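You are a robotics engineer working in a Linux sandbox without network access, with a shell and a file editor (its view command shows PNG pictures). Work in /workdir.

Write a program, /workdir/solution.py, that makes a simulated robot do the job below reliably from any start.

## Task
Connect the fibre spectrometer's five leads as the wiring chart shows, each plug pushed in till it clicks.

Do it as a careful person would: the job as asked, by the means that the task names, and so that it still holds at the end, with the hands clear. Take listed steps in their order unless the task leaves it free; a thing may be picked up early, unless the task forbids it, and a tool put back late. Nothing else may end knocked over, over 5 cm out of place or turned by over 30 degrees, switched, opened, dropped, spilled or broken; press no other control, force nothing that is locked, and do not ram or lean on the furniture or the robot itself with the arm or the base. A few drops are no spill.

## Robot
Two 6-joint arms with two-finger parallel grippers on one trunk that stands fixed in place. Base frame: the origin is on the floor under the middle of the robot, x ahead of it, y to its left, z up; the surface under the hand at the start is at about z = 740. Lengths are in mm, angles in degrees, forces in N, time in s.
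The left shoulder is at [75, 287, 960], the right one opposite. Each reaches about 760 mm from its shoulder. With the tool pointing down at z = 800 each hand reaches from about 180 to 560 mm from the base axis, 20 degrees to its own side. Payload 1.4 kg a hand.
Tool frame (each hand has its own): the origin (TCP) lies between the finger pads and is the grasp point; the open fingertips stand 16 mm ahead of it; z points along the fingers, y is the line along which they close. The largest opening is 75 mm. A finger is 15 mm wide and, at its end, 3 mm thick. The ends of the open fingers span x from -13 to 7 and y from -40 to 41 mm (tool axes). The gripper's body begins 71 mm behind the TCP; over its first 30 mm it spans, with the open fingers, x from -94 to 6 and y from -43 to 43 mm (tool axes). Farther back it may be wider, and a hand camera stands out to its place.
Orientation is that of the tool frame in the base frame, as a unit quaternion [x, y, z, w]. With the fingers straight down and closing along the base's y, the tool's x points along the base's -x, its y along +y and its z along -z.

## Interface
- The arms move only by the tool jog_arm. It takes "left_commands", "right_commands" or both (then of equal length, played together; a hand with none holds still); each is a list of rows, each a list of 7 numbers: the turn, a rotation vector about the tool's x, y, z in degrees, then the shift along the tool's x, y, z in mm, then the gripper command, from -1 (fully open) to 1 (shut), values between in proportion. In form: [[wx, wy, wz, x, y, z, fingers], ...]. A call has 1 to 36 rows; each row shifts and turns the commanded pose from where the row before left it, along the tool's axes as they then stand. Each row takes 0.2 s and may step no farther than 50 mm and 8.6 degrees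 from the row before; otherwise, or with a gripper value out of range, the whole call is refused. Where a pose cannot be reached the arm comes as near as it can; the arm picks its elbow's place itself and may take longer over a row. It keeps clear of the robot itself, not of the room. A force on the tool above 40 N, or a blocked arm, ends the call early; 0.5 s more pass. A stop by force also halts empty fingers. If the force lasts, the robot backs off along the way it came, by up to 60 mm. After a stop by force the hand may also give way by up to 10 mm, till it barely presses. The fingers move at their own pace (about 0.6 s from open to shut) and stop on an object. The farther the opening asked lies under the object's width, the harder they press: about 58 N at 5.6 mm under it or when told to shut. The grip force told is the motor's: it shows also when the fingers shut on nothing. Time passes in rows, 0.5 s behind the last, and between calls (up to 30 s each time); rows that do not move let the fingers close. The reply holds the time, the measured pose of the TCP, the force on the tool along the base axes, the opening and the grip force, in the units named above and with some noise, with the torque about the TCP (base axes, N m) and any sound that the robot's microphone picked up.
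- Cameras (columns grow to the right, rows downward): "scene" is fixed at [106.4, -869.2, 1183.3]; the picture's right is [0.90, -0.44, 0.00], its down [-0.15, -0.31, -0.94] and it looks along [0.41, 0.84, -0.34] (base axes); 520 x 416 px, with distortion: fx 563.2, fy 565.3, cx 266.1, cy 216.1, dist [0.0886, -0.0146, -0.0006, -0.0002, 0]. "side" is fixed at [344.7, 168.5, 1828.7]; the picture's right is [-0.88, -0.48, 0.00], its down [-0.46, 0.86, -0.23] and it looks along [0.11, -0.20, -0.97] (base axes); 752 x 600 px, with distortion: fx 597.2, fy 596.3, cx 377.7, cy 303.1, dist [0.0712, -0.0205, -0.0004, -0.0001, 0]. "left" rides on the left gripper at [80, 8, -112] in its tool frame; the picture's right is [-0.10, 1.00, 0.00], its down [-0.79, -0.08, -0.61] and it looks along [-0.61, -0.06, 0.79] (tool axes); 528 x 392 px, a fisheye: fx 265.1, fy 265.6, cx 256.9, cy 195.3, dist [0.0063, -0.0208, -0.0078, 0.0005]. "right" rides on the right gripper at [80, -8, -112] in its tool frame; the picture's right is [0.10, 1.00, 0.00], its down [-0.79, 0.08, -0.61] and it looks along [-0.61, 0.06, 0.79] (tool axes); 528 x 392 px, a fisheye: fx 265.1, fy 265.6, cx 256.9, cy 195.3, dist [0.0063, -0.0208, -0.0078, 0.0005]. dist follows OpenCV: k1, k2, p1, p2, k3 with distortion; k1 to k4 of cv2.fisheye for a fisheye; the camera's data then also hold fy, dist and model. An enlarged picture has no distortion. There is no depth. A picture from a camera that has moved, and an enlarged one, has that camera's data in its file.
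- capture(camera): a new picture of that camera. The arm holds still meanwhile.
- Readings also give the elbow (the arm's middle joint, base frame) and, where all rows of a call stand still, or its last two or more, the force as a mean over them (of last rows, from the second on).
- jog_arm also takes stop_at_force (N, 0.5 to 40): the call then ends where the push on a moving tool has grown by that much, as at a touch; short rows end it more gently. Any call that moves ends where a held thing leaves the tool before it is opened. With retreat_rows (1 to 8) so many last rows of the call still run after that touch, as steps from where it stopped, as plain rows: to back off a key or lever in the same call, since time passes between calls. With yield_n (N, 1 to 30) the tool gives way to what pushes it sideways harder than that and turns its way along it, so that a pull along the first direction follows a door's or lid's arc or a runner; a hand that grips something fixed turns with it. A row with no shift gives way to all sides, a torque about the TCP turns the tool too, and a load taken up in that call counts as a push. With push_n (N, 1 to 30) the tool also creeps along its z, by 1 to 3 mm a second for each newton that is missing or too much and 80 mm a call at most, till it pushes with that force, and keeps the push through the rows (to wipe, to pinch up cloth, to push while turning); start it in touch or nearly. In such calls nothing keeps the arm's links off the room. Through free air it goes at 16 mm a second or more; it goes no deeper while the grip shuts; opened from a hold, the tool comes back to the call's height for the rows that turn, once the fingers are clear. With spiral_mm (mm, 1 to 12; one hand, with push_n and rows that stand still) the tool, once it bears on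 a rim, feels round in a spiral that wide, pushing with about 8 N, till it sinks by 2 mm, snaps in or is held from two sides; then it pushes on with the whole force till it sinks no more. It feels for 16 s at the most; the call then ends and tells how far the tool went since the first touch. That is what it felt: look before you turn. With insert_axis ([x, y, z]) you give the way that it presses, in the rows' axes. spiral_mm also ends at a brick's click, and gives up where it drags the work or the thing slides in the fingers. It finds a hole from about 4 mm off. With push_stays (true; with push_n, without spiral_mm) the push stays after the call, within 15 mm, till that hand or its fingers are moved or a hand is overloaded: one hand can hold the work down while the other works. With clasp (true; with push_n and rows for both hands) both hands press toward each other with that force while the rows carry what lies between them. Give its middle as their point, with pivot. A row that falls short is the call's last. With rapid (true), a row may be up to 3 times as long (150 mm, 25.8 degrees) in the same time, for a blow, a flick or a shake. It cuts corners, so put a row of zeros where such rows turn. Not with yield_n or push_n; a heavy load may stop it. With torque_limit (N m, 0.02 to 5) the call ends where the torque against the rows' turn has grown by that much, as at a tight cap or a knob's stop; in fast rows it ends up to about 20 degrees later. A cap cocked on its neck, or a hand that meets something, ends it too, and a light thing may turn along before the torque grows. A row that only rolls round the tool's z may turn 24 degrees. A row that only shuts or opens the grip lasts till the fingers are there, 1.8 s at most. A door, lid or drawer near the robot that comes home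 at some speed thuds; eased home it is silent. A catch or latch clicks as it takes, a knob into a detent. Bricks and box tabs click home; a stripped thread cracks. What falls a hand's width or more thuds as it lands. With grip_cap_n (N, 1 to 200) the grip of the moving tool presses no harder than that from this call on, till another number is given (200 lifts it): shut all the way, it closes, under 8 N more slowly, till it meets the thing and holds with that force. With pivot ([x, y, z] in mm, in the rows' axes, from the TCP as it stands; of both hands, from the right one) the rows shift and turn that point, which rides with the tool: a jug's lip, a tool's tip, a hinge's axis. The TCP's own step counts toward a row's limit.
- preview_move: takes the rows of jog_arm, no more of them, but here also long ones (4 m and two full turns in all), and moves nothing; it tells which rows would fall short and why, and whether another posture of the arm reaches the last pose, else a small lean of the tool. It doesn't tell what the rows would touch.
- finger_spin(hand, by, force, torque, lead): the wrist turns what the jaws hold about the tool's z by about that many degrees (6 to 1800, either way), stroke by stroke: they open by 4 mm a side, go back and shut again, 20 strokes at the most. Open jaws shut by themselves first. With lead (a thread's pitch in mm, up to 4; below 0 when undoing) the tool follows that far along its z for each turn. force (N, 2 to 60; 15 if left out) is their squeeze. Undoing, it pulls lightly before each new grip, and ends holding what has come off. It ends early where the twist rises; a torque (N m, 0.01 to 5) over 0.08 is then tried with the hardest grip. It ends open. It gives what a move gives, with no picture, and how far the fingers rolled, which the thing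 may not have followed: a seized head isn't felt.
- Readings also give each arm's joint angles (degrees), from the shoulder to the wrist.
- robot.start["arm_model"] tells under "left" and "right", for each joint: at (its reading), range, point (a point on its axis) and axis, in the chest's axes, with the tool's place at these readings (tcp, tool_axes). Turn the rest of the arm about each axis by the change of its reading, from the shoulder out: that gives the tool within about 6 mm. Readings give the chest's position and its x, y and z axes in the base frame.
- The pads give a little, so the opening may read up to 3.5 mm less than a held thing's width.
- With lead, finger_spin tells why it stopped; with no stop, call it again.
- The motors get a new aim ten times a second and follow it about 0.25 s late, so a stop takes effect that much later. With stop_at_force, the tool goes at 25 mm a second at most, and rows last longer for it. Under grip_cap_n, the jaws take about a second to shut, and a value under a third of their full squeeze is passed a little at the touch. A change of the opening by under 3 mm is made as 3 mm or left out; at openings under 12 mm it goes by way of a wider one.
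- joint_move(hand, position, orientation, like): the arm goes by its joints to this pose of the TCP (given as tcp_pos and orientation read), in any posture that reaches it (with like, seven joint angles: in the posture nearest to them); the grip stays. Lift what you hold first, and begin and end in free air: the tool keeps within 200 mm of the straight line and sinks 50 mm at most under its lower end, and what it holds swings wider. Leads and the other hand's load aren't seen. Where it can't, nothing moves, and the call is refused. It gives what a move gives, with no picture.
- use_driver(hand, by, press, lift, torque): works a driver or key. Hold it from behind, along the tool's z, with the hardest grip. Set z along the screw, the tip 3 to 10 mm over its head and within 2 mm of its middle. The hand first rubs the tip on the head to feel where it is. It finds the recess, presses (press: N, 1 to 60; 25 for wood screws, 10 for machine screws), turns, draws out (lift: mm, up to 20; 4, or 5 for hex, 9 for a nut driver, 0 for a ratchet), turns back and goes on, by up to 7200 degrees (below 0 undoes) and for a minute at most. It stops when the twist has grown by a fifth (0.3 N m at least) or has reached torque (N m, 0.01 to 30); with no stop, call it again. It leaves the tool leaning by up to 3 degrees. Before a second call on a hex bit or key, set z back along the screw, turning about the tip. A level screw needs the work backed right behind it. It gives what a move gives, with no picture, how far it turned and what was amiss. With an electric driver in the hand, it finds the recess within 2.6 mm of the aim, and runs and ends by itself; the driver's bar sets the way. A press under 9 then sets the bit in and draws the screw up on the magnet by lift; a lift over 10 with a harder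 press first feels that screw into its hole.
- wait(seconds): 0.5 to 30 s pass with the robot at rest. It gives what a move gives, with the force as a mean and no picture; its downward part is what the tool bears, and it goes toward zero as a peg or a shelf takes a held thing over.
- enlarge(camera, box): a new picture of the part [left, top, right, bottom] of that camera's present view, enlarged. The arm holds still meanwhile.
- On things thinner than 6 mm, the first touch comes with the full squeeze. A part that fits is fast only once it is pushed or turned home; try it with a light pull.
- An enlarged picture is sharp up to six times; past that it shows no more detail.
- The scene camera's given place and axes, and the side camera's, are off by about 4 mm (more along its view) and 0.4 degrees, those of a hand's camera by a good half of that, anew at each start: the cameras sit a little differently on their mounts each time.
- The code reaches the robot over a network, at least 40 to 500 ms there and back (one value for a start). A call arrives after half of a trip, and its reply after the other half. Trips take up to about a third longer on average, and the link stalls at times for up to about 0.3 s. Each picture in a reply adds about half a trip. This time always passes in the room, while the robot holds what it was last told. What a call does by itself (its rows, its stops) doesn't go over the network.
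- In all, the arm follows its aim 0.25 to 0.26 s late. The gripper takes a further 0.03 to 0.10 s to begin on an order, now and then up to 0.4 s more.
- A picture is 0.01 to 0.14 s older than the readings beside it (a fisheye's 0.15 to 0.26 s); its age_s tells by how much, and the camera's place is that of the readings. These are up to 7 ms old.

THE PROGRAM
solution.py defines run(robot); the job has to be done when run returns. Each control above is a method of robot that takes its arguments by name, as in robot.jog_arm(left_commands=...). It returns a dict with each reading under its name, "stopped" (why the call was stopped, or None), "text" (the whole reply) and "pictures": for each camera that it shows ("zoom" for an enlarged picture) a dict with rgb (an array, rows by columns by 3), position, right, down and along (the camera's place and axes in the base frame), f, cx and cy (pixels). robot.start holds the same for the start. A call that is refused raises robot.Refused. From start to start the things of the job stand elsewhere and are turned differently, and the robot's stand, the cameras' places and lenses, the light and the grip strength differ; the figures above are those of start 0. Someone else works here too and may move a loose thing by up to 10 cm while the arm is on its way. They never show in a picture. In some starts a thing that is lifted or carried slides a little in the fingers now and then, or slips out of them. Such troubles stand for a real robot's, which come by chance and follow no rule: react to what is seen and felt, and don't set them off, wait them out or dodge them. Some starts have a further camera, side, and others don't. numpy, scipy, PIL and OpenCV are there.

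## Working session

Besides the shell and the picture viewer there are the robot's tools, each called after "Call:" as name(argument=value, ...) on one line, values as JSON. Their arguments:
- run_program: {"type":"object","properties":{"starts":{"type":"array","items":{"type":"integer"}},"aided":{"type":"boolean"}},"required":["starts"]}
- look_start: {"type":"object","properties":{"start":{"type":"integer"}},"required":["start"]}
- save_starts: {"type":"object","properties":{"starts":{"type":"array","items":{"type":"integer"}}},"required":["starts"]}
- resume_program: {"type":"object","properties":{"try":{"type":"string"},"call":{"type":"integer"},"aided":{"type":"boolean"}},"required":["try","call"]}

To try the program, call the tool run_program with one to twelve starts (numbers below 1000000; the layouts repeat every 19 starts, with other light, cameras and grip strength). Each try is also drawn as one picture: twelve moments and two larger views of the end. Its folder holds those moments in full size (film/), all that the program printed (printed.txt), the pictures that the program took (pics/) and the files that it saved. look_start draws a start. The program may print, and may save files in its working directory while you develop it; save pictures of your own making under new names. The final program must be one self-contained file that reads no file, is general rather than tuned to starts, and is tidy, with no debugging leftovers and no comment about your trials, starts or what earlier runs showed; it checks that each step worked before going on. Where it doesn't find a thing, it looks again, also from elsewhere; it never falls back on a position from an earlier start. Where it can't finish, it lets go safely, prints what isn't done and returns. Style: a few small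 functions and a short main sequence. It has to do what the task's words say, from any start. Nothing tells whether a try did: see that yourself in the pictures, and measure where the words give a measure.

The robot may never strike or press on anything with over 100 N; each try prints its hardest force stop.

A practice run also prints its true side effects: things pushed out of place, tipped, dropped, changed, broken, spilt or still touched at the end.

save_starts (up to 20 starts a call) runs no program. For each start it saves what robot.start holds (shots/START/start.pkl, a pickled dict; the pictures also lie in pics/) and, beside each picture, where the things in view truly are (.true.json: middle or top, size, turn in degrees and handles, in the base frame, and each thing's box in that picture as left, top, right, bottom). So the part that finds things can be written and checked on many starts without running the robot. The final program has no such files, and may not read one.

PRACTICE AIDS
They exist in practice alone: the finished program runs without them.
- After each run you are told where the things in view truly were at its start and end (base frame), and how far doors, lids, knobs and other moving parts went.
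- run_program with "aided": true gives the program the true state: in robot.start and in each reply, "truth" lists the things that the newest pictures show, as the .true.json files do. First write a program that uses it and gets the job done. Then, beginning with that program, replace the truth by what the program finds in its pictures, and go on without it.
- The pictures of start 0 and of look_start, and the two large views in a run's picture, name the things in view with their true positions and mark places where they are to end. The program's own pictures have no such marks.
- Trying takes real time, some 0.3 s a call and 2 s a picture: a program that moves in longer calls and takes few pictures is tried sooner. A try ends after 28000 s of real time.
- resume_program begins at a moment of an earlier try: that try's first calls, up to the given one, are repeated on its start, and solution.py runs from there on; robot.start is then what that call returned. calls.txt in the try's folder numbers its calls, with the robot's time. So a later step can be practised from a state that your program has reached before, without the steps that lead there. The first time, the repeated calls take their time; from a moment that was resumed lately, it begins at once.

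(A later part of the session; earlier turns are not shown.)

```bash
cd /workdir && grep -h " close " runs/015_start3/log.txt | sed 's/  */ /g; s/T.*//; s/ [0-9]*s\] close//' | tail -14 | tr '\n' ';'; echo; grep -h " seen black" runs/015_start1/log.txt | sed 's/  */ /g; s/T.*//; s/ [0-9]*s\] seen black//' | tr '\n' ';'; echo;  grep -h " seen orange" runs/015_start3/log.txt | head -4| sed 's/  */ /g; s/T.*//; s/ [0-9]*s\] seen//' | tr '\n' ';'; grep -h " seen red" runs/015_start10/log.txt | sed 's/  */ /g; s/T.*//; s/ [0-9]*s\] seen//' | tr '\n' ';'
```

```text
[299 [ 0.63 0.45 1.16 -0.12 -0.41 0.26] 1.0 ;[340 [ 1.54 0.04 -1.07 0.2 11.17 0.16] 0.98 ;[389 [ 1. 0.3 0.66 -0.2 0.68 -0.39] 0.85 ;[407 [ 8.45 -7.22 1.79 -0.79 -0.62 -0.66] 0.86 ;[421 [ 1.94 0.73 1.47 -0.4 0.65 0.25] 0.97 ;[465 [ 5.74 -5.87 2.11 -0.79 -0.55 -0.5 ] 0.84 ;[479 [ 4.92 -5.9 2.01 0.08 -0.62 -0.5 ] 0.89 ;[578 [-1.01 -2.27 -1.4 -0.59 5.86 -1.06] 0.8 ;[595 [ 2.78 -1.27 -0.16 0.1 0.47 -1.63] 1.0 ;[669 [11.2 -7.78 1.28 -0.14 -1.52 0.2 ] 0.85 ;[681 [ 14.86 -10.79 1.46 -2.14 -3.21 1.47] 0.53 ;[693 [10.47 -8.92 2.44 -0.46 -0.81 -2.15] 1.0 ;[705 [14.03 -8.69 1.87 -0.29 -1.8 -0.79] 0.75 ;[717 [12.6 -7.67 1.34 -0.58 -1.73 0.06] 0.78 ;
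[38 [-41. 174.] [ -51.98 172.51 6.1 -2.39 -6.54 -173.37] 0.78 ;[39 [-49. 270.] [-36.76 271.37 7.53 1.15 -5.51 7.78] 0.65 ;[82 [ 19. -438.] [ -1.89 -426.82 6.71 2.35 6.82 146.26] 0.22 ;[83 [-185. -288.] [-205.89 -278.99 6.47 0.14 -0.1 156.85] 0.33 ;[315 [ -15. -154.56] [ -6.98 -155.5 6.45 -0.04 2.31 -9.84] 0.26 ;[358 [-183. -287.69] [-167.5 -295.74 6.64 6.4 -1.9 -35.07] 0.27 ;[405 [-37. 174.08] [ -51.39 172.34 5.38 -3.29 -2.05 -173.19] 0.76 ;[422 [-101. 132.4] [-94.71 144.53 7.06 13.61 6.25 58.72] 0.48 ;[423 [ 9. 88.4] [ 1.55 89.86 6.54 -0.2 -13.92 168.5 ] 0.24 ;[428 [-51. 267.49] [-38.46 274.07 5.46 -1.13 0.54 32.18] 0.98 ;[516 [-164. -332.28] [-168.49 -329.7 6.52 0.35 -3.41 146.53] 0.29 ;[566 [-97. 134.] [-86.17 142.68 6.57 1.61 3.83 39.03] 0.81 ;[570 [-95. 135.86] [-88.63 145.24 7.74 12.16 5.82 45.81] 0.5 ;[581 [-95. 136.] [-88.82 145.4 7.57 13.56 5.15 47.03] 0.41 ;[585 [-117. -172.] [-116.22 -178.71 6.29 2.96 -0.27 -48.11] 0.3 ;[586 [-139. -130.] [-145.97 -127.58 6.59 2.72 9.59 156.29] 0.34 ;[590 [ -77. -204.] [ -72.11 -206.96 6.42 14.64 -3.46 -25.13] 0.36 ;[595 [ -13. -518.] [ -7.17 -518.45 6.52 5.61 7.47 8.29] 0.31 ;[596 [ -3. -362.] [ 10.51 -355.67 6.21 -5.83 -3.15 71.63] 0.21 ;[607 [-98. 134.] [-86.48 142.81 6.09 4.21 5.69 39.92] 0.69 ;[611 [-95. 135.8] [-88.45 145.38 7.51 13.57 3.66 47.35] 0.4 ;[619 [-95. 136.] [-87.41 142.48 7.49 6.83 11.23 34.22] 0.51 ;[623 [-97. 134.] [-106.48 125.41 5.36 -0.95 -0.8 -139.18] 0.76 ;[627 [-97. 134.56] [-88.65 145.32 7.51 12.87 4.67 46.84] 0.45 ;[628 [ 5. 86.56] [ 1.08 89.42 6.59 -2.43 -3.49 169.05] 0.28 ;[636 [-99. 134.] [-85.57 142.51 5.55 -1.41 -0.86 41.13] 0.77 ;[640 [-95. 135.3] [-88.45 145.47 7.5 14.68 4.51 47.15] 0.42 ;[641 [17. 89.3] [ 1.79 91.62 6.53 -1.69 5.07 166.52] 0.34 ;[652 [-95. 136.] [-88.49 145.53 7.31 12.49 5.23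 46.54] 0.43 ;[653 [11. 88.] [ 0.78 89.83 6.63 -5.4 0.22 165.97] 0.3 ;[657 [-117. -172.] [-116.21 -178.92 6.51 3.55 -1.13 -48.33] 0.29 ;[658 [-139. -130.] [-145.92 -127.46 6.6 1.95 10. 156.32] 0.33 ;[659 [ -3. -146.] [ 5.94 -153.62 6.57 5.59 -7.56 -86.55] 0.31 ;[660 [ -5. -72.] [ 2.71 -74.44 6.63 -4.94 -1.02 -22.76] 0.2 ;[664 [ -79. -204.] [ -72. -207.25 6.41 12.55 -3.28 -25.85] 0.32 ;[669 [ -15. -518.] [ -42.01 -521.56 6.52 -3.21 18.3 178.59] 0.26 ;[680 [-98. 134.] [-86.79 142.73 6.37 7.8 8.03 39.6 ] 0.8 ;[684 [-95. 135.73] [-88.44 145.04 7.45 10.99 3.82 46.55] 0.4 ;[692 [-95. 136.] [-106.93 124.42 6.72 -3.07 8.76 -134.59] 0.46 ;[696 [-97. 134.] [-106.45 125.44 5.48 -1.94 -1.7 -139.3 ] 0.76 ;[700 [-95. 136.56] [-88.44 145.31 7.47 12.82 3.95 46.92] 0.39 ;[701 [ 5. 86.56] [ 1.72 91.78 6.61 -3.61 4.56 166.01] 0.43 ;[709 [-97. 134.] [-85.99 142.56 5.95 1.56 2.25 40.07] 0.83 ;
[44 orange [-171. 28.] [-156.52 24.2 5.49 -0.66 0.37 -17.63] 1.0 ;[231 orange [-169. 28.44] [-183.29 32.71 5.62 5.28 -1.08 162.27] 0.71 ;[385 orange [-169. 28.47] [-181.72 32.42 5.73 3.76 -3.69 162.18] 0.7 ;[403 orange [-103. 3.99] [-98.46 -10.34 5.96 -0.13 1.02 -69.87] 1.0 ;[98 red [-129. -416.] [-116.38 -415.14 6.55 0.15 0.8 5.18] 1.0 ;[102 red [-119. -512.] [-106.68 -510.85 6.53 0.03 0.76 5.68] 0.99 ;[106 red [-119. -512.24] [-106.47 -510.93 6.25 0.1 -2.09 5.72] 0.99 ;[147 red [-129. -416.41] [-143.7 -417.79 6.07 -1.14 -0.68 -174.45] 0.78 ;[426 red [-129. -416.44] [-143.56 -417.71 5.77 -2.36 -0.93 -174.5 ] 0.76 ;[443 red [-111. -464.1] [-102.88 -452.81 6.07 0.01 0.83 53.37] 1.0 ;
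```

```bash
cd /workdir; wc -l src/*; cat src/10_core.py src/20_row.py
```

```text
  143 src/10_core.py
  115 src/20_row.py
  151 src/30_plug.py
  239 src/40_arm.py
  113 src/50_survey.py
  109 src/60_plan.py
  166 src/70_hands.py
   74 src/80_run.py
 1110 total
"""Connects the fibre spectrometer's five leads as the wiring chart shows.

The units are screwed down in one row, so their fronts serve as the reference for everything. The row frame has
its origin on the bench under the LIGHT socket, x into the units, y to the left and z up. Each hand camera finds
its own pose in that frame, and with it the error of its arm's readings. Lengths are in mm, angles in degrees.
"""
from collections import Counter, namedtuple
from functools import cache
from itertools import islice, product

import cv2
import numpy as np
from numpy.linalg import inv, norm
from scipy import ndimage
from scipy.spatial.transform import Rotation

Unit = namedtuple("Unit", "left right height colour")
Socket = namedtuple("Socket", "colour name y")

UNITS = [Unit(222, 126, 75, (50, 50, 48)), Unit(83, -83, 100, (50, 70, 115)), Unit(-123, -231, 85, (135, 135, 130)),
         Unit(-272, -438, 80, (68, 70, 72)), Unit(-480, -588, 75, (108, 110, 112))]
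CHART = [Socket("black", "power unit OUT", 160), Socket("black", "light source POWER", 55),
         Socket("orange", "light source LIGHT", 0), Socket("orange", "sample sphere IN", -150),
         Socket("green", "light source SHUTTER", -55), Socket("green", "spectrometer SYNC", -299.2),
         Socket("blue", "sample sphere OUT", -205), Socket("blue", "spectrometer FIBRE", -355),
         Socket("red", "spectrometer DATA", -410), Socket("red", "mini computer DATA", -520)]
HOLES = {"black": (6.8, 6.8, 3.4), "orange": (4.8, 4.8, 2.4), "green": (13.5, 9.5, 0), "blue": (4.8, 4.8, 2.4),
         "red": (13.5, 6, 0)}
SOCKET_Z = 40
BENCH_Z = 740


class Failed(Exception):
    """A step did not work."""


# ---------------------------------------------------------------- geometry

def frame(shift=(0, 0, 0), turn=(0, 0, 0)):
    """The pose with this origin and rotation vector."""
    pose = np.eye(4)
    pose[:3, :3] = cv2.Rodrigues(np.radians(np.array(turn, float)))[0]
    pose[:3, 3] = shift
    return pose


def from_axes(origin, axes):
    return frame(origin, Rotation.from_matrix(np.transpose(axes)).as_rotvec(degrees=True))


def nudge(six):
    return frame(six[:3], six[3:])


def between(a, b):
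    """The nudge that takes pose a to pose b."""
    step = inv(a) @ b
    return np.r_[step[:3, 3], Rotation.from_matrix(step[:3, :3]).as_rotvec(degrees=True)]


def place(pose, points):
    return np.asarray(points, float) @ pose[:3, :3].T + pose[:3, 3]


def tool_pose(point, lean, yaw=0):
    """The tool at this point, its fingers leaning forward from straight down."""
    return frame(point, (0, 0, yaw)) @ frame(turn=(0, 180 - lean, 0))


def jacobian(function, x):
    base = function(x)
    return np.stack([(function(x + step) - base) * 100 for step in np.eye(len(x)) / 100], -1)


def fit(misfit, covariance, scales, start=0):
    """Robust least squares with a prior about zero; misfit gives one row per measurement, in sigmas."""
    x, prior = np.zeros(len(covariance)) + start, inv(covariance)
    for scale in scales:
        error, slope = misfit(x), jacobian(misfit, x)
        weight = 1 / (1 + (error ** 2).sum(1) / scale ** 2)
        information = prior + np.einsum("n,nki,nkj->ij", weight, slope, slope)
        x = x - np.linalg.solve(information, prior @ x + np.einsum("n,nki,nk->i", weight, slope, error))
    return x, inv(information)


def lattice(centre, right, down, width, height, pitch):
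    """Points that cover a rectangle like the pixels of a picture."""
    across, along = (np.arange(-round(size / 2 / pitch), round(size / 2 / pitch) + 1) * pitch
                     for size in (width, height))
    return np.add(centre, across[None, :, None] * right + along[:, None, None] * down)


def lookup(image, pixels):
    return cv2.remap(image, pixels.astype(np.float32), None, cv2.INTER_LINEAR, borderMode=cv2.BORDER_REPLICATE)


def peak_offset(before, at, after):
    return (before - after) / (2 * np.minimum(before - 2 * at + after, -1e-9))


def best_match(image, pattern):
    """How well a pattern matches, and where: in pixels to the right of and below the middle of the image."""
    match = cv2.matchTemplate(image, pattern, cv2.TM_CCOEFF_NORMED)
    _, best, _, (column, row) = cv2.minMaxLoc(match)
    if not (0 < row < match.shape[0] - 1 and 0 < column < match.shape[1] - 1):
        return 0, 0, 0
    return (best, column + peak_offset(*match[row, column - 1:column + 2]) - match.shape[1] // 2,
            row + peak_offset(*match[row - 1:row + 2, column]) - match.shape[0] // 2)


class View:
    """A hand camera's picture, with the pose of the camera and the arm's readings at the time."""

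    def __init__(self, picture, tool=None, angles=None, white=1):
        self.rgb = picture["rgb"].astype(np.float32)
        self.tool, self.angles, self.white = tool, angles, white
        self.focal = np.array([picture["f"], picture.get("fy", picture["f"])])
        self.fisheye = picture["dist"] if picture.get("model") == "fisheye" else None
        self.centre = np.array([picture["cx"], picture["cy"]]) - (0 if self.fisheye is None else 0.5)
        self.pose = from_axes(picture["position"], [picture[axis] for axis in ("right", "down", "along")])

    def pixels(self, points, pose=None):
        local = place(inv(self.pose if pose is None else pose), points)
        if self.fisheye is None:
            return local[..., :2] / np.maximum(local[..., 2:], 1) * self.focal + self.centre
        radius = norm(local[..., :2], axis=-1, keepdims=True) + 1e-9
        angle = np.minimum(np.arctan2(radius, local[..., 2:]), 1.4)
        bent = angle + sum(k * angle ** (2 * i + 3) for i, k in enumerate(self.fisheye))
        return local[..., :2] / radius * bent * self.focal + self.centre

    def scale(self, point):
        """Pixels to the mm at this point."""
        return self.focal[0] / norm(point - self.pose[:3, 3])

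    def shows(self, points):
        pixels = self.pixels(points)
        inside = ((pixels > 1) & (pixels < np.subtract(self.rgb.shape[1::-1], 2))).all(-1)
        return inside & (norm((pixels - self.centre) / self.focal, axis=-1) < (9 if self.fisheye is None else 0.88))

    def sample(self, points):
        return lookup(self.rgb, self.pixels(points))


# ---------------------------------------------------------------- finding the row of units

Mark = namedtuple("Mark", "centre down grey blur")
RIGHT, DOWN, NEARER = np.array([[0., -1, 0], [0, 0, -1], [-1, 0, 0]])
MARK_PITCH = 0.3


def rounded(y, z, width, height, radius, pitch):
    """How much of each pixel a rounded rectangle covers."""
    a, b = abs(y) - width / 2 + radius, abs(z) - height / 2 + radius
    distance = np.hypot(np.maximum(a, 0), np.maximum(b, 0)) + np.minimum(np.maximum(a, b), 0) - radius
    return np.clip(0.5 - distance / pitch, 0, 1)[..., None]


def draw_fronts(points, pitch):
    """The colours of the units' fronts, without their lettering."""
    y, z = points[..., 1], points[..., 2] - SOCKET_Z
    image = np.full(points.shape, 90.)
    for unit in UNITS:
        image[(y < unit.left) & (y > unit.right)] = unit.colour
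    for socket in CHART:
        for shape, grey in ((24.2, 22.2, 3.2), 40), ((23.2, 21.2, 2.8), 135), (HOLES[socket.colour], 45):
            image += (grey - image) * rounded(y - socket.y, z, *shape, pitch)
    return image.astype(np.float32)


def known_marks():
    """Each socket's plate, and the arrow above it on the unit's top."""
    marks = []
    for socket in CHART:
        unit = next(unit for unit in UNITS if unit.right < socket.y < unit.left)
        centre = np.array([0, socket.y, SOCKET_Z])
        plate = draw_fronts(lattice(centre, RIGHT, DOWN, 29, 27, MARK_PITCH), MARK_PITCH)
        x, y, _ = np.moveaxis(lattice((9.5, 0, 0), RIGHT, NEARER, 18, 11, MARK_PITCH), -1, 0)
        arrow = ((x < 12.3) & (abs(y) < (x - 5) * 0.69)).astype(np.float32)
        marks += [Mark(centre, DOWN, plate.mean(-1), 0),
                  Mark(np.array([9.5, socket.y, unit.height]), NEARER, arrow if unit.colour[0] < 90 else -arrow, 0)]
    return marks


def pixel_size(view, centre, down):
    """How many mm of a face one pixel covers, across and downward."""
    pixels = view.pixels([centre, centre + RIGHT, centre + down])
    return 1 / (norm(pixels[1:] - pixels[0], axis=1) + 1e-6)


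def find_mark(view, mark, reach):
    """The pixel at which a mark shows, within reach mm of where it is expected, and how sure that is; or None."""
    size = pixel_size(view, mark.centre, mark.down)
    height, width = (np.array(mark.grey.shape) - 1) * MARK_PITCH
    corners = [mark.centre + a * width * RIGHT + b * height * mark.down for a, b in product((-.5, .5), repeat=2)]
    facing = (view.pose[:3, 3] - mark.centre) @ np.cross(mark.down, RIGHT) > 0
    if not facing or size.max() > height / 6 or not view.shows(corners).all():
        return None
    seen = view.sample(lattice(mark.centre, RIGHT, mark.down, width + 2 * reach, height + 2 * reach, MARK_PITCH))
    blur = 0.8 * np.sqrt(np.maximum(size ** 2 - mark.blur ** 2, 0.01)) / MARK_PITCH
    best, across, along = best_match(seen.mean(-1), cv2.GaussianBlur(mark.grey, (0, 0), blur[0], sigmaY=blur[1]))
    if best < 0.8:
        return None
    pixel = view.pixels(mark.centre + (across * RIGHT + along * mark.down) * MARK_PITCH)
    return pixel, 0.15 + 0.08 / size.min() + 2 * (1 - best)


def learn_lettering(view, marks):
    """Adds patches of the lettering in a registered view to the marks; they stay in sight when plugs hide plates."""
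    for unit, z in product(UNITS, (16, 62)):
        for y in np.arange(unit.right + 13, unit.left - 12, 11):
            centre = np.array([0., y, z])
            points = lattice(centre, RIGHT, DOWN, 16, 13, MARK_PITCH)
            if view.shows(points).all() and all(norm(mark.centre - centre) > 1 for mark in marks):
                grey = view.sample(points).mean(-1)
                borders = np.r_[grey[:3], grey[-3:]]
                if grey.std() > max(0.12 * grey.mean(), 3 * borders.std()):
                    marks.append(Mark(centre, DOWN, grey, pixel_size(view, centre, DOWN)))


def locate(view, marks, covariance, hint=None):
    """Corrects the view's pose by the marks in it. Gives the nudge, its covariance and how many marks agree."""
    guess, step, spread, agreeing = view.pose, np.zeros(6), covariance, 0
    centres = np.array([mark.centre for mark in marks])
    slope = jacobian(lambda six: place(guess @ nudge(six) @ inv(guess), centres), step)
    if hint is not None:
        view.pose = hint
    for _ in range(3):
        reach = np.clip(3 * np.sqrt(np.einsum("nki,ij,nkj->n", slope, spread, slope)), 2, 16)
        found = [(mark.centre, *hit) for mark, far in zip(marks, reach) if (hit := find_mark(view, mark, far))]
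        if len(found) < 2:
            break
        points, pixels, sigmas = map(np.array, zip(*found))

        def misfit(six):
            return (view.pixels(points, guess @ nudge(six)) - pixels) / sigmas[:, None]
        step, spread = fit(misfit, covariance, (30, 10, 5, 2.5, 2.5))
        agreeing = int((norm(misfit(step), axis=1) < 3).sum())
        view.pose = guess @ nudge(step)
        view.found = (points, pixels, sigmas, misfit(step))  # DEV
    return step, spread, agreeing


def search_unit(view, unit):
    """Likely poses of the camera in the row frame, the best first, from a view whose pose is in the base frame."""
    middle = np.array([0, (unit.left + unit.right) / 2, SOCKET_Z])

    def detail(image):
        return cv2.GaussianBlur(image, (0, 0), 1) - 0.7 * cv2.GaussianBlur(image, (0, 0), 8)
    pattern = detail(draw_fronts(lattice(middle, RIGHT, DOWN, 150, 36, 2), 2))
    guesses = []
    for x, roll in product(range(380, 660, 12), (-5, 0, 5)):
        rolled = frame((x, view.pose[1, 3], BENCH_Z + SOCKET_Z), (roll, 0, 0))
        seen = view.sample(place(rolled, lattice((0, 0, 0), RIGHT, DOWN, 640, 180, 2)))
        best, across, along = best_match(detail(seen), pattern)
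        guesses.append((best, inv(rolled @ frame(2 * (across * RIGHT + along * DOWN) - middle)) @ view.pose))
    return [pose for _, pose in sorted(guesses, key=lambda guess: -guess[0])[:4]]
```

```bash
cd /workdir; cat src/30_plug.py
```

```text
# ---------------------------------------------------------------- finding plugs

# A plug's frame has its origin in the middle of the body's front face, with x along the metal nose.
Plug = namedtuple("Plug", "colour pose")
Shape = namedtuple("Shape", "width nose hue")
SHAPES = {"black": Shape(13, 10, None), "orange": Shape(13, 14, 40), "green": Shape(17, 13, 148),
          "blue": Shape(13, 14, 218), "red": Shape(17, 9, 0)}
PLUG_LENGTH, PLUG_HEIGHT, PLUG_CORNER = 28, 13, 2.6
PLUG_MIDDLE = np.array([-PLUG_LENGTH / 2, 0, 0])


def likeness(view, colour):
    """For each pixel, how much it looks like a lead of this colour."""
    red, green, blue = cv2.split(np.log(cv2.GaussianBlur(view.rgb, (0, 0), 0.7) / view.white + 6))
    chroma = red - (green + blue) / 2 + 0.866j * (green - blue)
    if SHAPES[colour].hue is None:
        return (5.6 - np.maximum(np.maximum(red, green), blue)) * np.clip(2.2 - 4 * abs(chroma), 0, 1)
    off = abs(np.angle(chroma * np.exp(-1j * np.radians(SHAPES[colour].hue)), deg=True))
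    return (abs(chroma) * np.clip((24 if SHAPES[colour].hue < 90 else 38) / 10 - off / 10, 0, 1)).astype(np.float32)


@cache
def surfaces(shape):
    """Points on the plug's body, on its boot, and around the first bit of its cable."""
    turn, rise = np.meshgrid(np.radians(np.arange(0, 91, 15)), np.radians(np.arange(0, 91, 15)))
    octant = np.stack([np.cos(turn) * np.cos(rise), np.sin(turn) * np.cos(rise), np.sin(rise)], -1).reshape(-1, 3)
    corner = np.array([PLUG_LENGTH, shape.width, PLUG_HEIGHT]) / 2 + PLUG_CORNER * (octant - 1)
    body = np.concatenate([corner * signs for signs in product((-1, 1), repeat=3)]) + PLUG_MIDDLE
    around = np.radians(np.arange(0, 360, 10))

    def ring(back, radius):
        return np.stack([np.full(36, -PLUG_LENGTH - back), radius * np.cos(around), radius * np.sin(around)], -1)
    return body, np.r_[ring(0, 4.5), ring(10, 3)], np.r_[ring(10, 2.6), ring(25, 2.6)]


def outline(view, shape, pose, spacing=1.):
    """Points of the plug's frame that lie on its silhouette, and the outward directions there in the picture."""
    parts = surfaces(shape)
    pixels = [view.pixels(place(pose, part)).astype(np.float32) for part in parts]
    hulls = [cv2.convexHull(part, returnPoints=False).ravel() for part in pixels]
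    points, normals, scale = [], [], view.scale(pose[:3, 3])
    for i in (0, 1):
        ring = np.r_[hulls[i], hulls[i][0]]
        sides = np.diff(pixels[i][ring], axis=0)
        run = np.r_[0, np.cumsum(norm(sides, axis=1))]
        for at in np.interp(np.arange(0, run[-1] - 1e-3, spacing * scale), run, np.arange(len(run))):
            k, part = int(at), at % 1
            pixel = (pixels[i][ring[k]] + part * sides[k]).tolist()
            if all(cv2.pointPolygonTest(pixels[j][hulls[j]], pixel, True) < -0.4 * scale for j in (1 - i, 2)):
                points.append(parts[i][ring[k]] * (1 - part) + parts[i][ring[k + 1]] * part)
                normals.append(np.array([sides[k][1], -sides[k][0]]) / norm(sides[k]))
    return np.array(points), np.array(normals)


def search_plug(view, like, shape, poses, shifts, band=1.3):
    """The best of these poses, each tried with all these shifts: how much of its outline shows, and the pose."""
    results = []
    for pose in poses:
        points, normals = outline(view, shape, pose, 1.5)
        pixels = view.pixels(place(pose, points) + shifts[:, None])
        normals = normals * max(band * view.scale(pose[:3, 3]), 1.8)
        scores = np.clip((lookup(like, pixels - normals) - lookup(like, pixels + normals)) / 0.45, -1, 1).mean(1)
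        results.append((scores.max(), frame(shifts[scores.argmax()]) @ pose))
    return max(results, key=lambda result: result[0])


def find_edges(view, like, pixels, normals, reach):
    """How far along each normal the plug's edge lies, in pixels, and whether there is a clear one."""
    steps = np.arange(-int(reach) - 3, int(reach) + 4)
    lines = pixels[:, None] + steps[None, :, None] * normals[:, None]
    beside = normals[:, None, ::-1] * (1, -1)
    colours, kind = (np.mean([lookup(image, lines + k * beside) for k in range(-2, 3)], 0) for image in (view.rgb, like))
    change = norm(ndimage.gaussian_filter1d(colours, 1, axis=1, order=1), axis=-1)
    drop = np.clip(kind[:, :-6] - kind[:, 6:], 0, 0.6)
    before, at, after = change[:, 2:-4], change[:, 3:-3], change[:, 4:-2]
    merit = np.sqrt(at) * drop * (at >= before) * (at > after) * (drop > 0.1) * (at > 1.5)
    best = np.arange(len(pixels)), merit.argmax(1)
    return steps[3:-3][best[1]] + peak_offset(before[best], at[best], after[best]), merit[best] > 0


def refine_plug(view, like, shape, pose, expected, doubt, reaches=(1.6, 0.8, 0.5)):
    """Fits the plug's outline to the picture. Gives its pose, and the share of the outline that agrees."""
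    share = 0
    for reach in reaches:
        points, normals = outline(view, shape, pose, 0.7)
        pixels, scale = view.pixels(place(pose, points)), view.scale(pose[:3, 3])
        distance, clear = find_edges(view, like, pixels, normals, max(reach * scale, 2))
        if clear.sum() < 10:
            return pose, 0
        edges, sigma, start = pixels + distance[:, None] * normals, 0.5 + 0.04 * scale, between(expected, pose)

        def misfit(six):
            off = (view.pixels(place(expected @ nudge(six), points)) - edges) * normals
            return off[clear].sum(1, keepdims=True) / sigma
        six, _ = fit(misfit, np.diag(np.square(doubt)), (4 * reach, 1.5, 1.5), start)
        pose, share = expected @ nudge(six), (abs(misfit(six)) < 2).sum() / len(points)
    dbg('plug', view, shape, pose, edges[clear], normals[clear], misfit(six), share)  # DEV
    return pose, share


def heading(pose):
    return np.degrees(np.arctan2(pose[1, 0], pose[0, 0]))


def lying(middle, yaw, roll=0):
    """The pose of a level plug."""
    return frame(middle, (0, 0, yaw)) @ frame(-PLUG_MIDDLE, (roll, 0, 0))


def blobs(view, colour, points):
    """Those of these points on the bench at which something has a plug's colour and size, the likeliest first."""
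    like = lookup(likeness(view, colour), view.pixels(points))
    thick, broad = (cv2.morphologyEx(like, cv2.MORPH_OPEN, cv2.getStructuringElement(cv2.MORPH_ELLIPSE, (size, size)))
                    for size in (5, 17))
    strength = cv2.GaussianBlur(thick - broad, (0, 0), 3) * view.shows(points)
    peaks = (strength == ndimage.maximum_filter(strength, 15)) & (strength > 0.2)
    dbg('blobs', view, colour, points, strength, peaks)  # DEV
    return points[peaks][np.argsort(-strength[peaks])]


def plug_on_bench(view, colour, near, yaws):
    """The pose of the plug that lies near this point, and the share of its outline that agrees."""
    like, shape, results = likeness(view, colour), SHAPES[colour], []
    shifts = lattice((0, 0, 0), NEARER, RIGHT, 24, 24, 1.2).reshape(-1, 3)
    for height, roll in {shape.width: 90, PLUG_HEIGHT: 0}.items():
        _, pose = search_plug(view, like, shape, [lying((*near[:2], height / 2), yaw, roll) for yaw in yaws], shifts)
        results.append(refine_plug(view, like, shape, pose, pose, (5, 5, 0.5, 3, 2, 10)))
    return max(results, key=lambda result: result[1] + 0.08 * result[0][2, 2])


def plug_in_hand(view, colour, expected):
    """The same for a held plug, seen against the bench. Its top mirrors the fingers, so there darkness tells it."""
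    coloured, light = likeness(view, colour), np.log(cv2.GaussianBlur(view.rgb, (0, 0), 1) + 6).mean(-1)
    dark = np.minimum(np.percentile(light[len(light) // 2:], 80) - light, 0.55)
    poses = [expected @ frame(PLUG_MIDDLE, (0, pitch, 0)) @ frame(-PLUG_MIDDLE) for pitch in range(-20, 17, 2)]
    pose, slides = expected, np.outer(np.arange(-7, 5, 0.4), expected[:3, 2])
    for _ in range(2):
        low, high = view.pixels(place(pose, [(-PLUG_LENGTH, 0, -2), (-PLUG_LENGTH, 0, 5)]))[:, 1]
        rear = np.clip((high - np.arange(len(view.rgb))) / (high - low), 0, 1)[:, None]
        like = (rear * coloured + (1 - rear) * dark).astype(np.float32)
        _, pose = search_plug(view, like, SHAPES[colour], poses, slides, 0.5)
    return refine_plug(view, like, SHAPES[colour], pose, expected, (0.8, 0.4, 2, 0.15, 5, 0.1), (0.8, 0.5, 0.4))


def plug_in_socket(view, colour, home):
    """The same for a plug that sticks in a socket."""
    like = likeness(view, colour)
    _, pose = search_plug(view, like, SHAPES[colour], [home], np.outer(np.arange(-3, 14, 0.5), NEARER))
    return refine_plug(view, like, SHAPES[colour], pose, home, (5, 1, 0.05, 0.5, 0.2, 1))
```

```bash
cd /workdir; cat src/40_arm.py
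```

```text
# ---------------------------------------------------------------- the arms

FINGERTIP = np.array([5., 0, 16])  # midway between the tips' lower corners, in the tool frame
WIDE_OPEN = 75


class Arm:
    """One arm: moves it in the row frame and keeps an estimate of how its readings are off.

    The estimate has six joint offsets, six numbers for the base in the row frame, and six for the play that is
    left over at the hand, which is forgotten as the hand moves on.
    """
    JOINTS = [0, 1, 3, 4, 5, 6]
    STIFFNESS = np.array([3300, 6400, 6300, 232, 200, 230])  # N mm a degree
    DOUBT = np.diag([1.5, 1.5, 1.5, 3, 3, 3, 40, 40, 8, 0.7, 1, 3, 1, 1, 1, 0.25, 0.25, 0.25]) ** 2

    def __init__(self, robot, side, marks):
        self.robot, self.side, self.marks = robot, side, marks
        self.sign = 1 if side == "left" else -1
        self.reply = robot.start
        model = robot.start["arm_model"][side]
        self.chest = frame(robot.start["chest position"])
        self.axes, self.points, self.zero, self.limits = (np.array(model[key])[self.JOINTS]
                                                          for key in ("axis", "point", "at", "range"))
        self.tool = from_axes(model["tcp"], model["tool_axes"])
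        self.command, self.opening, self.sounds, self.at_rest = self.reading(), WIDE_OPEN, "", True
        self.lens = View(robot.start["pictures"][side])
        self.mount = inv(self.reading()) @ self.lens.pose
        self.white = np.ones(3, np.float32)
        self.seat = np.eye(4)
        self.base = np.eye(4)
        self.errors = np.zeros(18)
        self.covariance = self.DOUBT

    def call(self, control, **arguments):
        reply = getattr(self.robot, control)(**arguments)
        self.sounds += str(reply.get("heard") or "")
        if reply.get("heard") or reply.get("stopped"): log('!!', reply.get("heard"), reply.get("stopped"))  # DEV
        return reply

    def read(self, name):
        return np.array(self.reply[f"{self.side}_{name}"])

    def reading(self):
        return frame(self.read("tcp_pos"), Rotation.from_quat(self.read("orientation")).as_rotvec(degrees=True))

    def angles(self):
        return self.read("joint angles")[self.JOINTS]

    def forward(self, angles):
        pose = self.chest
        for axis, point, angle in zip(self.axes, self.points, angles - self.zero):
            turn = frame(point, axis * angle)
            turn[:3, 3] -= turn[:3, :3] @ point
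            pose = pose @ turn
        return pose @ self.tool

    def inverse(self, pose):
        """The joint angles that come nearest to a pose in the base frame."""
        angles = np.array([10., 25, 110, 10, 90, 0])
        for _ in range(25):
            def miss(trial):
                return between(pose, self.forward(trial)) * [1, 1, 1, 4, 4, 4]
            slope = jacobian(miss, angles)
            step = np.linalg.solve(slope.T @ slope + 0.02 * np.eye(6), slope.T @ miss(angles))
            angles = np.clip(angles - step * min(1, 25 / (norm(step) + 1e-9)), *self.limits.T)
            if norm(step) < 0.05:
                break
        return angles

    def correction(self, angles, errors):
        """What takes a read pose to the true one in the row frame, apart from the play."""
        return self.base @ nudge(errors[6:12]) @ self.forward(angles + errors[:6]) @ inv(self.forward(angles))

    def pose(self):
        """The true pose of the tool."""
        return self.correction(self.angles(), self.errors) @ self.reading() @ nudge(self.errors[12:]) @ self.seat

    def reading_for(self, pose):
        """What the readings will be when the tool truly is at this pose."""
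        pose = pose @ inv(nudge(self.errors[12:]) @ self.seat)
        reading = inv(self.correction(self.angles(), self.errors)) @ pose
        return inv(self.correction(self.inverse(reading), self.errors)) @ pose

    def reaches(self, pose):
        reading = inv(self.correction(self.angles(), self.errors)) @ pose
        angles = self.inverse(reading)
        return (norm(between(reading, self.forward(angles))) < 1 and angles[2] > 35
                and abs(self.limits - angles[:, None]).min() > 4)

    def give(self, point, force):
        """How far the command has to lead the tool for it to exert a force at a point, both in the tool frame."""
        angles = self.angles()
        here = inv(self.forward(angles))
        levers = np.degrees(jacobian(lambda trial: place(here @ self.forward(trial), point), angles))
        return here @ self.forward(angles + force @ levers / self.STIFFNESS)

    def lead(self, command):
        return norm(between(self.reading(), command)[:3])

    def send(self, *poses, pace=30):
        """Takes the commanded pose through these poses of the base frame, pace mm a row."""
        rows, before, fingers = [], self.reading(), 1 - 2 * float(self.opening) / WIDE_OPEN
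        for pose in poses:
            whole = between(self.command, pose)
            for left in range(int(max(norm(whole[:3]) / pace, norm(whole[3:]) / 6)) + 1, 0, -1):
                step = between(self.command, pose) / left
                rows.append([*step[3:].tolist(), *step[:3].tolist(), fingers])
                self.command = self.command @ nudge(step)
        rows += [[0] * 6 + [fingers]] * 2
        self.at_rest = False
        for first in range(0, len(rows), 36):
            self.reply = self.call("jog_arm", **{f"{self.side}_commands": rows[first:first + 36]})
            if self.reply["stopped"] or "out of reach" in self.reply["text"]:
                self.command = self.reading()
                raise Failed(f"the {self.side} arm could not finish a move")
        self.forget(0.97 * np.exp(-norm(between(before, self.reading()) * [1, 1, 1, 3, 3, 3]) / 150))

    def forget(self, kept):
        fade = np.r_[np.ones(12), np.full(6, kept)]
        self.errors, self.covariance = self.errors * fade, self.covariance * np.outer(fade, fade)
        self.covariance[12:, 12:] += (1 - kept ** 2) * self.DOUBT[12:, 12:]

    def move(self, *poses, **options):
        self.send(*map(self.reading_for, poses), **options)

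    def trim(self, pose, **options):
        """A short move that also makes up for how far the tool trails its command."""
        self.send(self.reading_for(pose) @ inv(self.reading()) @ self.command, **options)

    def set_fingers(self, opening):
        self.opening = opening
        self.send(self.command)
        return self.read("finger_gap")

    def hover(self, point, lean, yaw=0):
        """Goes to a pose to look from or, if that is out of reach, to a flatter one nearer the robot."""
        for k in range(8):
            pose = tool_pose(point + 10 * k * NEARER, lean + 2 * k, yaw)
            if self.reaches(pose):
                break
        self.move(pose)

    def settle(self):
        """Waits in free air till the arm has come to rest."""
        for _ in range(8):
            if not self.at_rest:
                before, self.reply = self.reading(), self.call("wait", seconds=0.5)
                self.at_rest = self.lead(before) < 0.4
        if self.lead(self.command) > 7:  # a stop has reset the command
            log('resync', between(self.reading(), self.command))  # DEV
            self.command = self.reading()

    def picture(self, point=None, half=0):
        """A new view: the whole picture, or an enlargement of half pixels around a point of the tool frame."""
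        if point is None:
            picture = self.call("capture", camera=self.side)["pictures"][self.side]
        else:
            size = np.array(self.lens.rgb.shape[1::-1])
            middle = np.clip(self.lens.pixels(place(self.seat, point), self.mount), half, size - half)
            box = [int(edge) for edge in (*(middle - half), *(middle + half))]
            picture = self.call("enlarge", camera=self.side, box=box)["pictures"]["zoom"]
        view = View(picture, self.reading(), self.angles(), self.white)
        view.pose = inv(self.seat) @ self.mount
        return view

    def look(self, point=None, half=0):
        """A new view, registered in the row frame; an enlarged one is centred on a point of that frame."""
        self.settle()
        view = self.picture(None if point is None else place(inv(self.pose()), point), half)
        self.register(view)
        return view

    def sighted(self):
        """The tool's pose by the camera alone, since the readings miss how the arm bends under a push."""
        view = self.picture()
        on_tool, view.pose = view.pose, self.pose() @ view.pose
        locate(view, self.marks, np.diag([4, 4, 4, 1, 1, 1]) ** 2)
        return view.pose @ inv(on_tool)

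    def register(self, view, guess=None):
        """Gives a view its true pose, and learns the arm's errors from it. Tells how many marks were seen."""
        def camera(errors):
            return self.correction(view.angles, errors) @ view.tool @ nudge(errors[12:]) @ self.mount
        view.pose = expected = camera(self.errors)
        slope = jacobian(lambda errors: between(expected, camera(errors)), self.errors)
        prior = slope @ self.covariance @ slope.T
        step, spread, agreeing = locate(view, self.marks, prior, guess)
        view.step, view.spread, view.agreeing = step, spread, agreeing  # DEV
        if agreeing >= 3:
            gain = self.covariance @ slope.T @ inv(prior)
            self.covariance = self.covariance - gain @ (prior - spread) @ gain.T
            for _ in range(3):
                self.errors = self.errors + gain @ (step - between(expected, camera(self.errors)))
        view.pose = camera(self.errors)
        return agreeing

    def find_row(self, unit, y):
        """Looks for a unit from y, and from beside that if need be, to get the first fix on the row."""
        for aside, x in ((0, 370), (80, 330), (-80, 400), (160, 350), (-160, 350)):
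            self.send(tool_pose((x, y + aside, BENCH_Z + 210), 38))
            self.settle()
            view = self.picture()
            view.pose = read = view.tool @ self.mount
            for guess in search_unit(view, unit):
                self.base = frame((*-inv(guess @ inv(read))[:2, 3], -BENCH_Z))
                kept = self.errors, self.covariance
                if self.register(view, guess) >= 4:
                    return
                self.errors, self.covariance = kept
        raise Failed("the units were not found")

    def relearn(self, views):
        """Works the errors out afresh from these views, starting from the present estimate."""
        self.covariance = self.DOUBT
        for view in views:
            self.forget(0)
            self.register(view)

    def find_fingertips(self):
        """Measures how the open fingers sit before the camera. Tells whether both tips were seen."""
        view, tips = self.picture(FINGERTIP, 85), []
        sight = FINGERTIP - view.pose[:3, 3]
        right, down = np.array([0., 1, 0]), np.array([-sight[2], 0, sight[0]]) / norm(sight)
        for sign in (-1, 1):
            tip = FINGERTIP + right * sign * self.read("finger_gap") / 2
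            out, low, _ = np.moveaxis(lattice((0, 0, 0), sign * np.eye(3)[0], np.eye(3)[1], 12, 12, 0.15), -1, 0)
            finger = (low > -0.25) & (out > -0.17 * low) & (out < 2.7 + 0.8 * low)
            best, across, along = best_match(view.sample(lattice(tip, right, down, 26, 26, 0.15)).mean(-1),
                                             cv2.GaussianBlur(-finger.astype(np.float32), (0, 0), 1))
            log('tip', best, across * .15, along * .15)  # DEV
            if best < 0.85:
                return False
            tips.append(tip + 0.15 * (across * right + along * down) - view.pose[:3, 3])
        middle = view.pose[:3, 3] + np.mean(tips, 0) * self.read("finger_gap") / norm(tips[1] - tips[0])
        self.seat = self.seat @ frame(middle - FINGERTIP)
        return True
```

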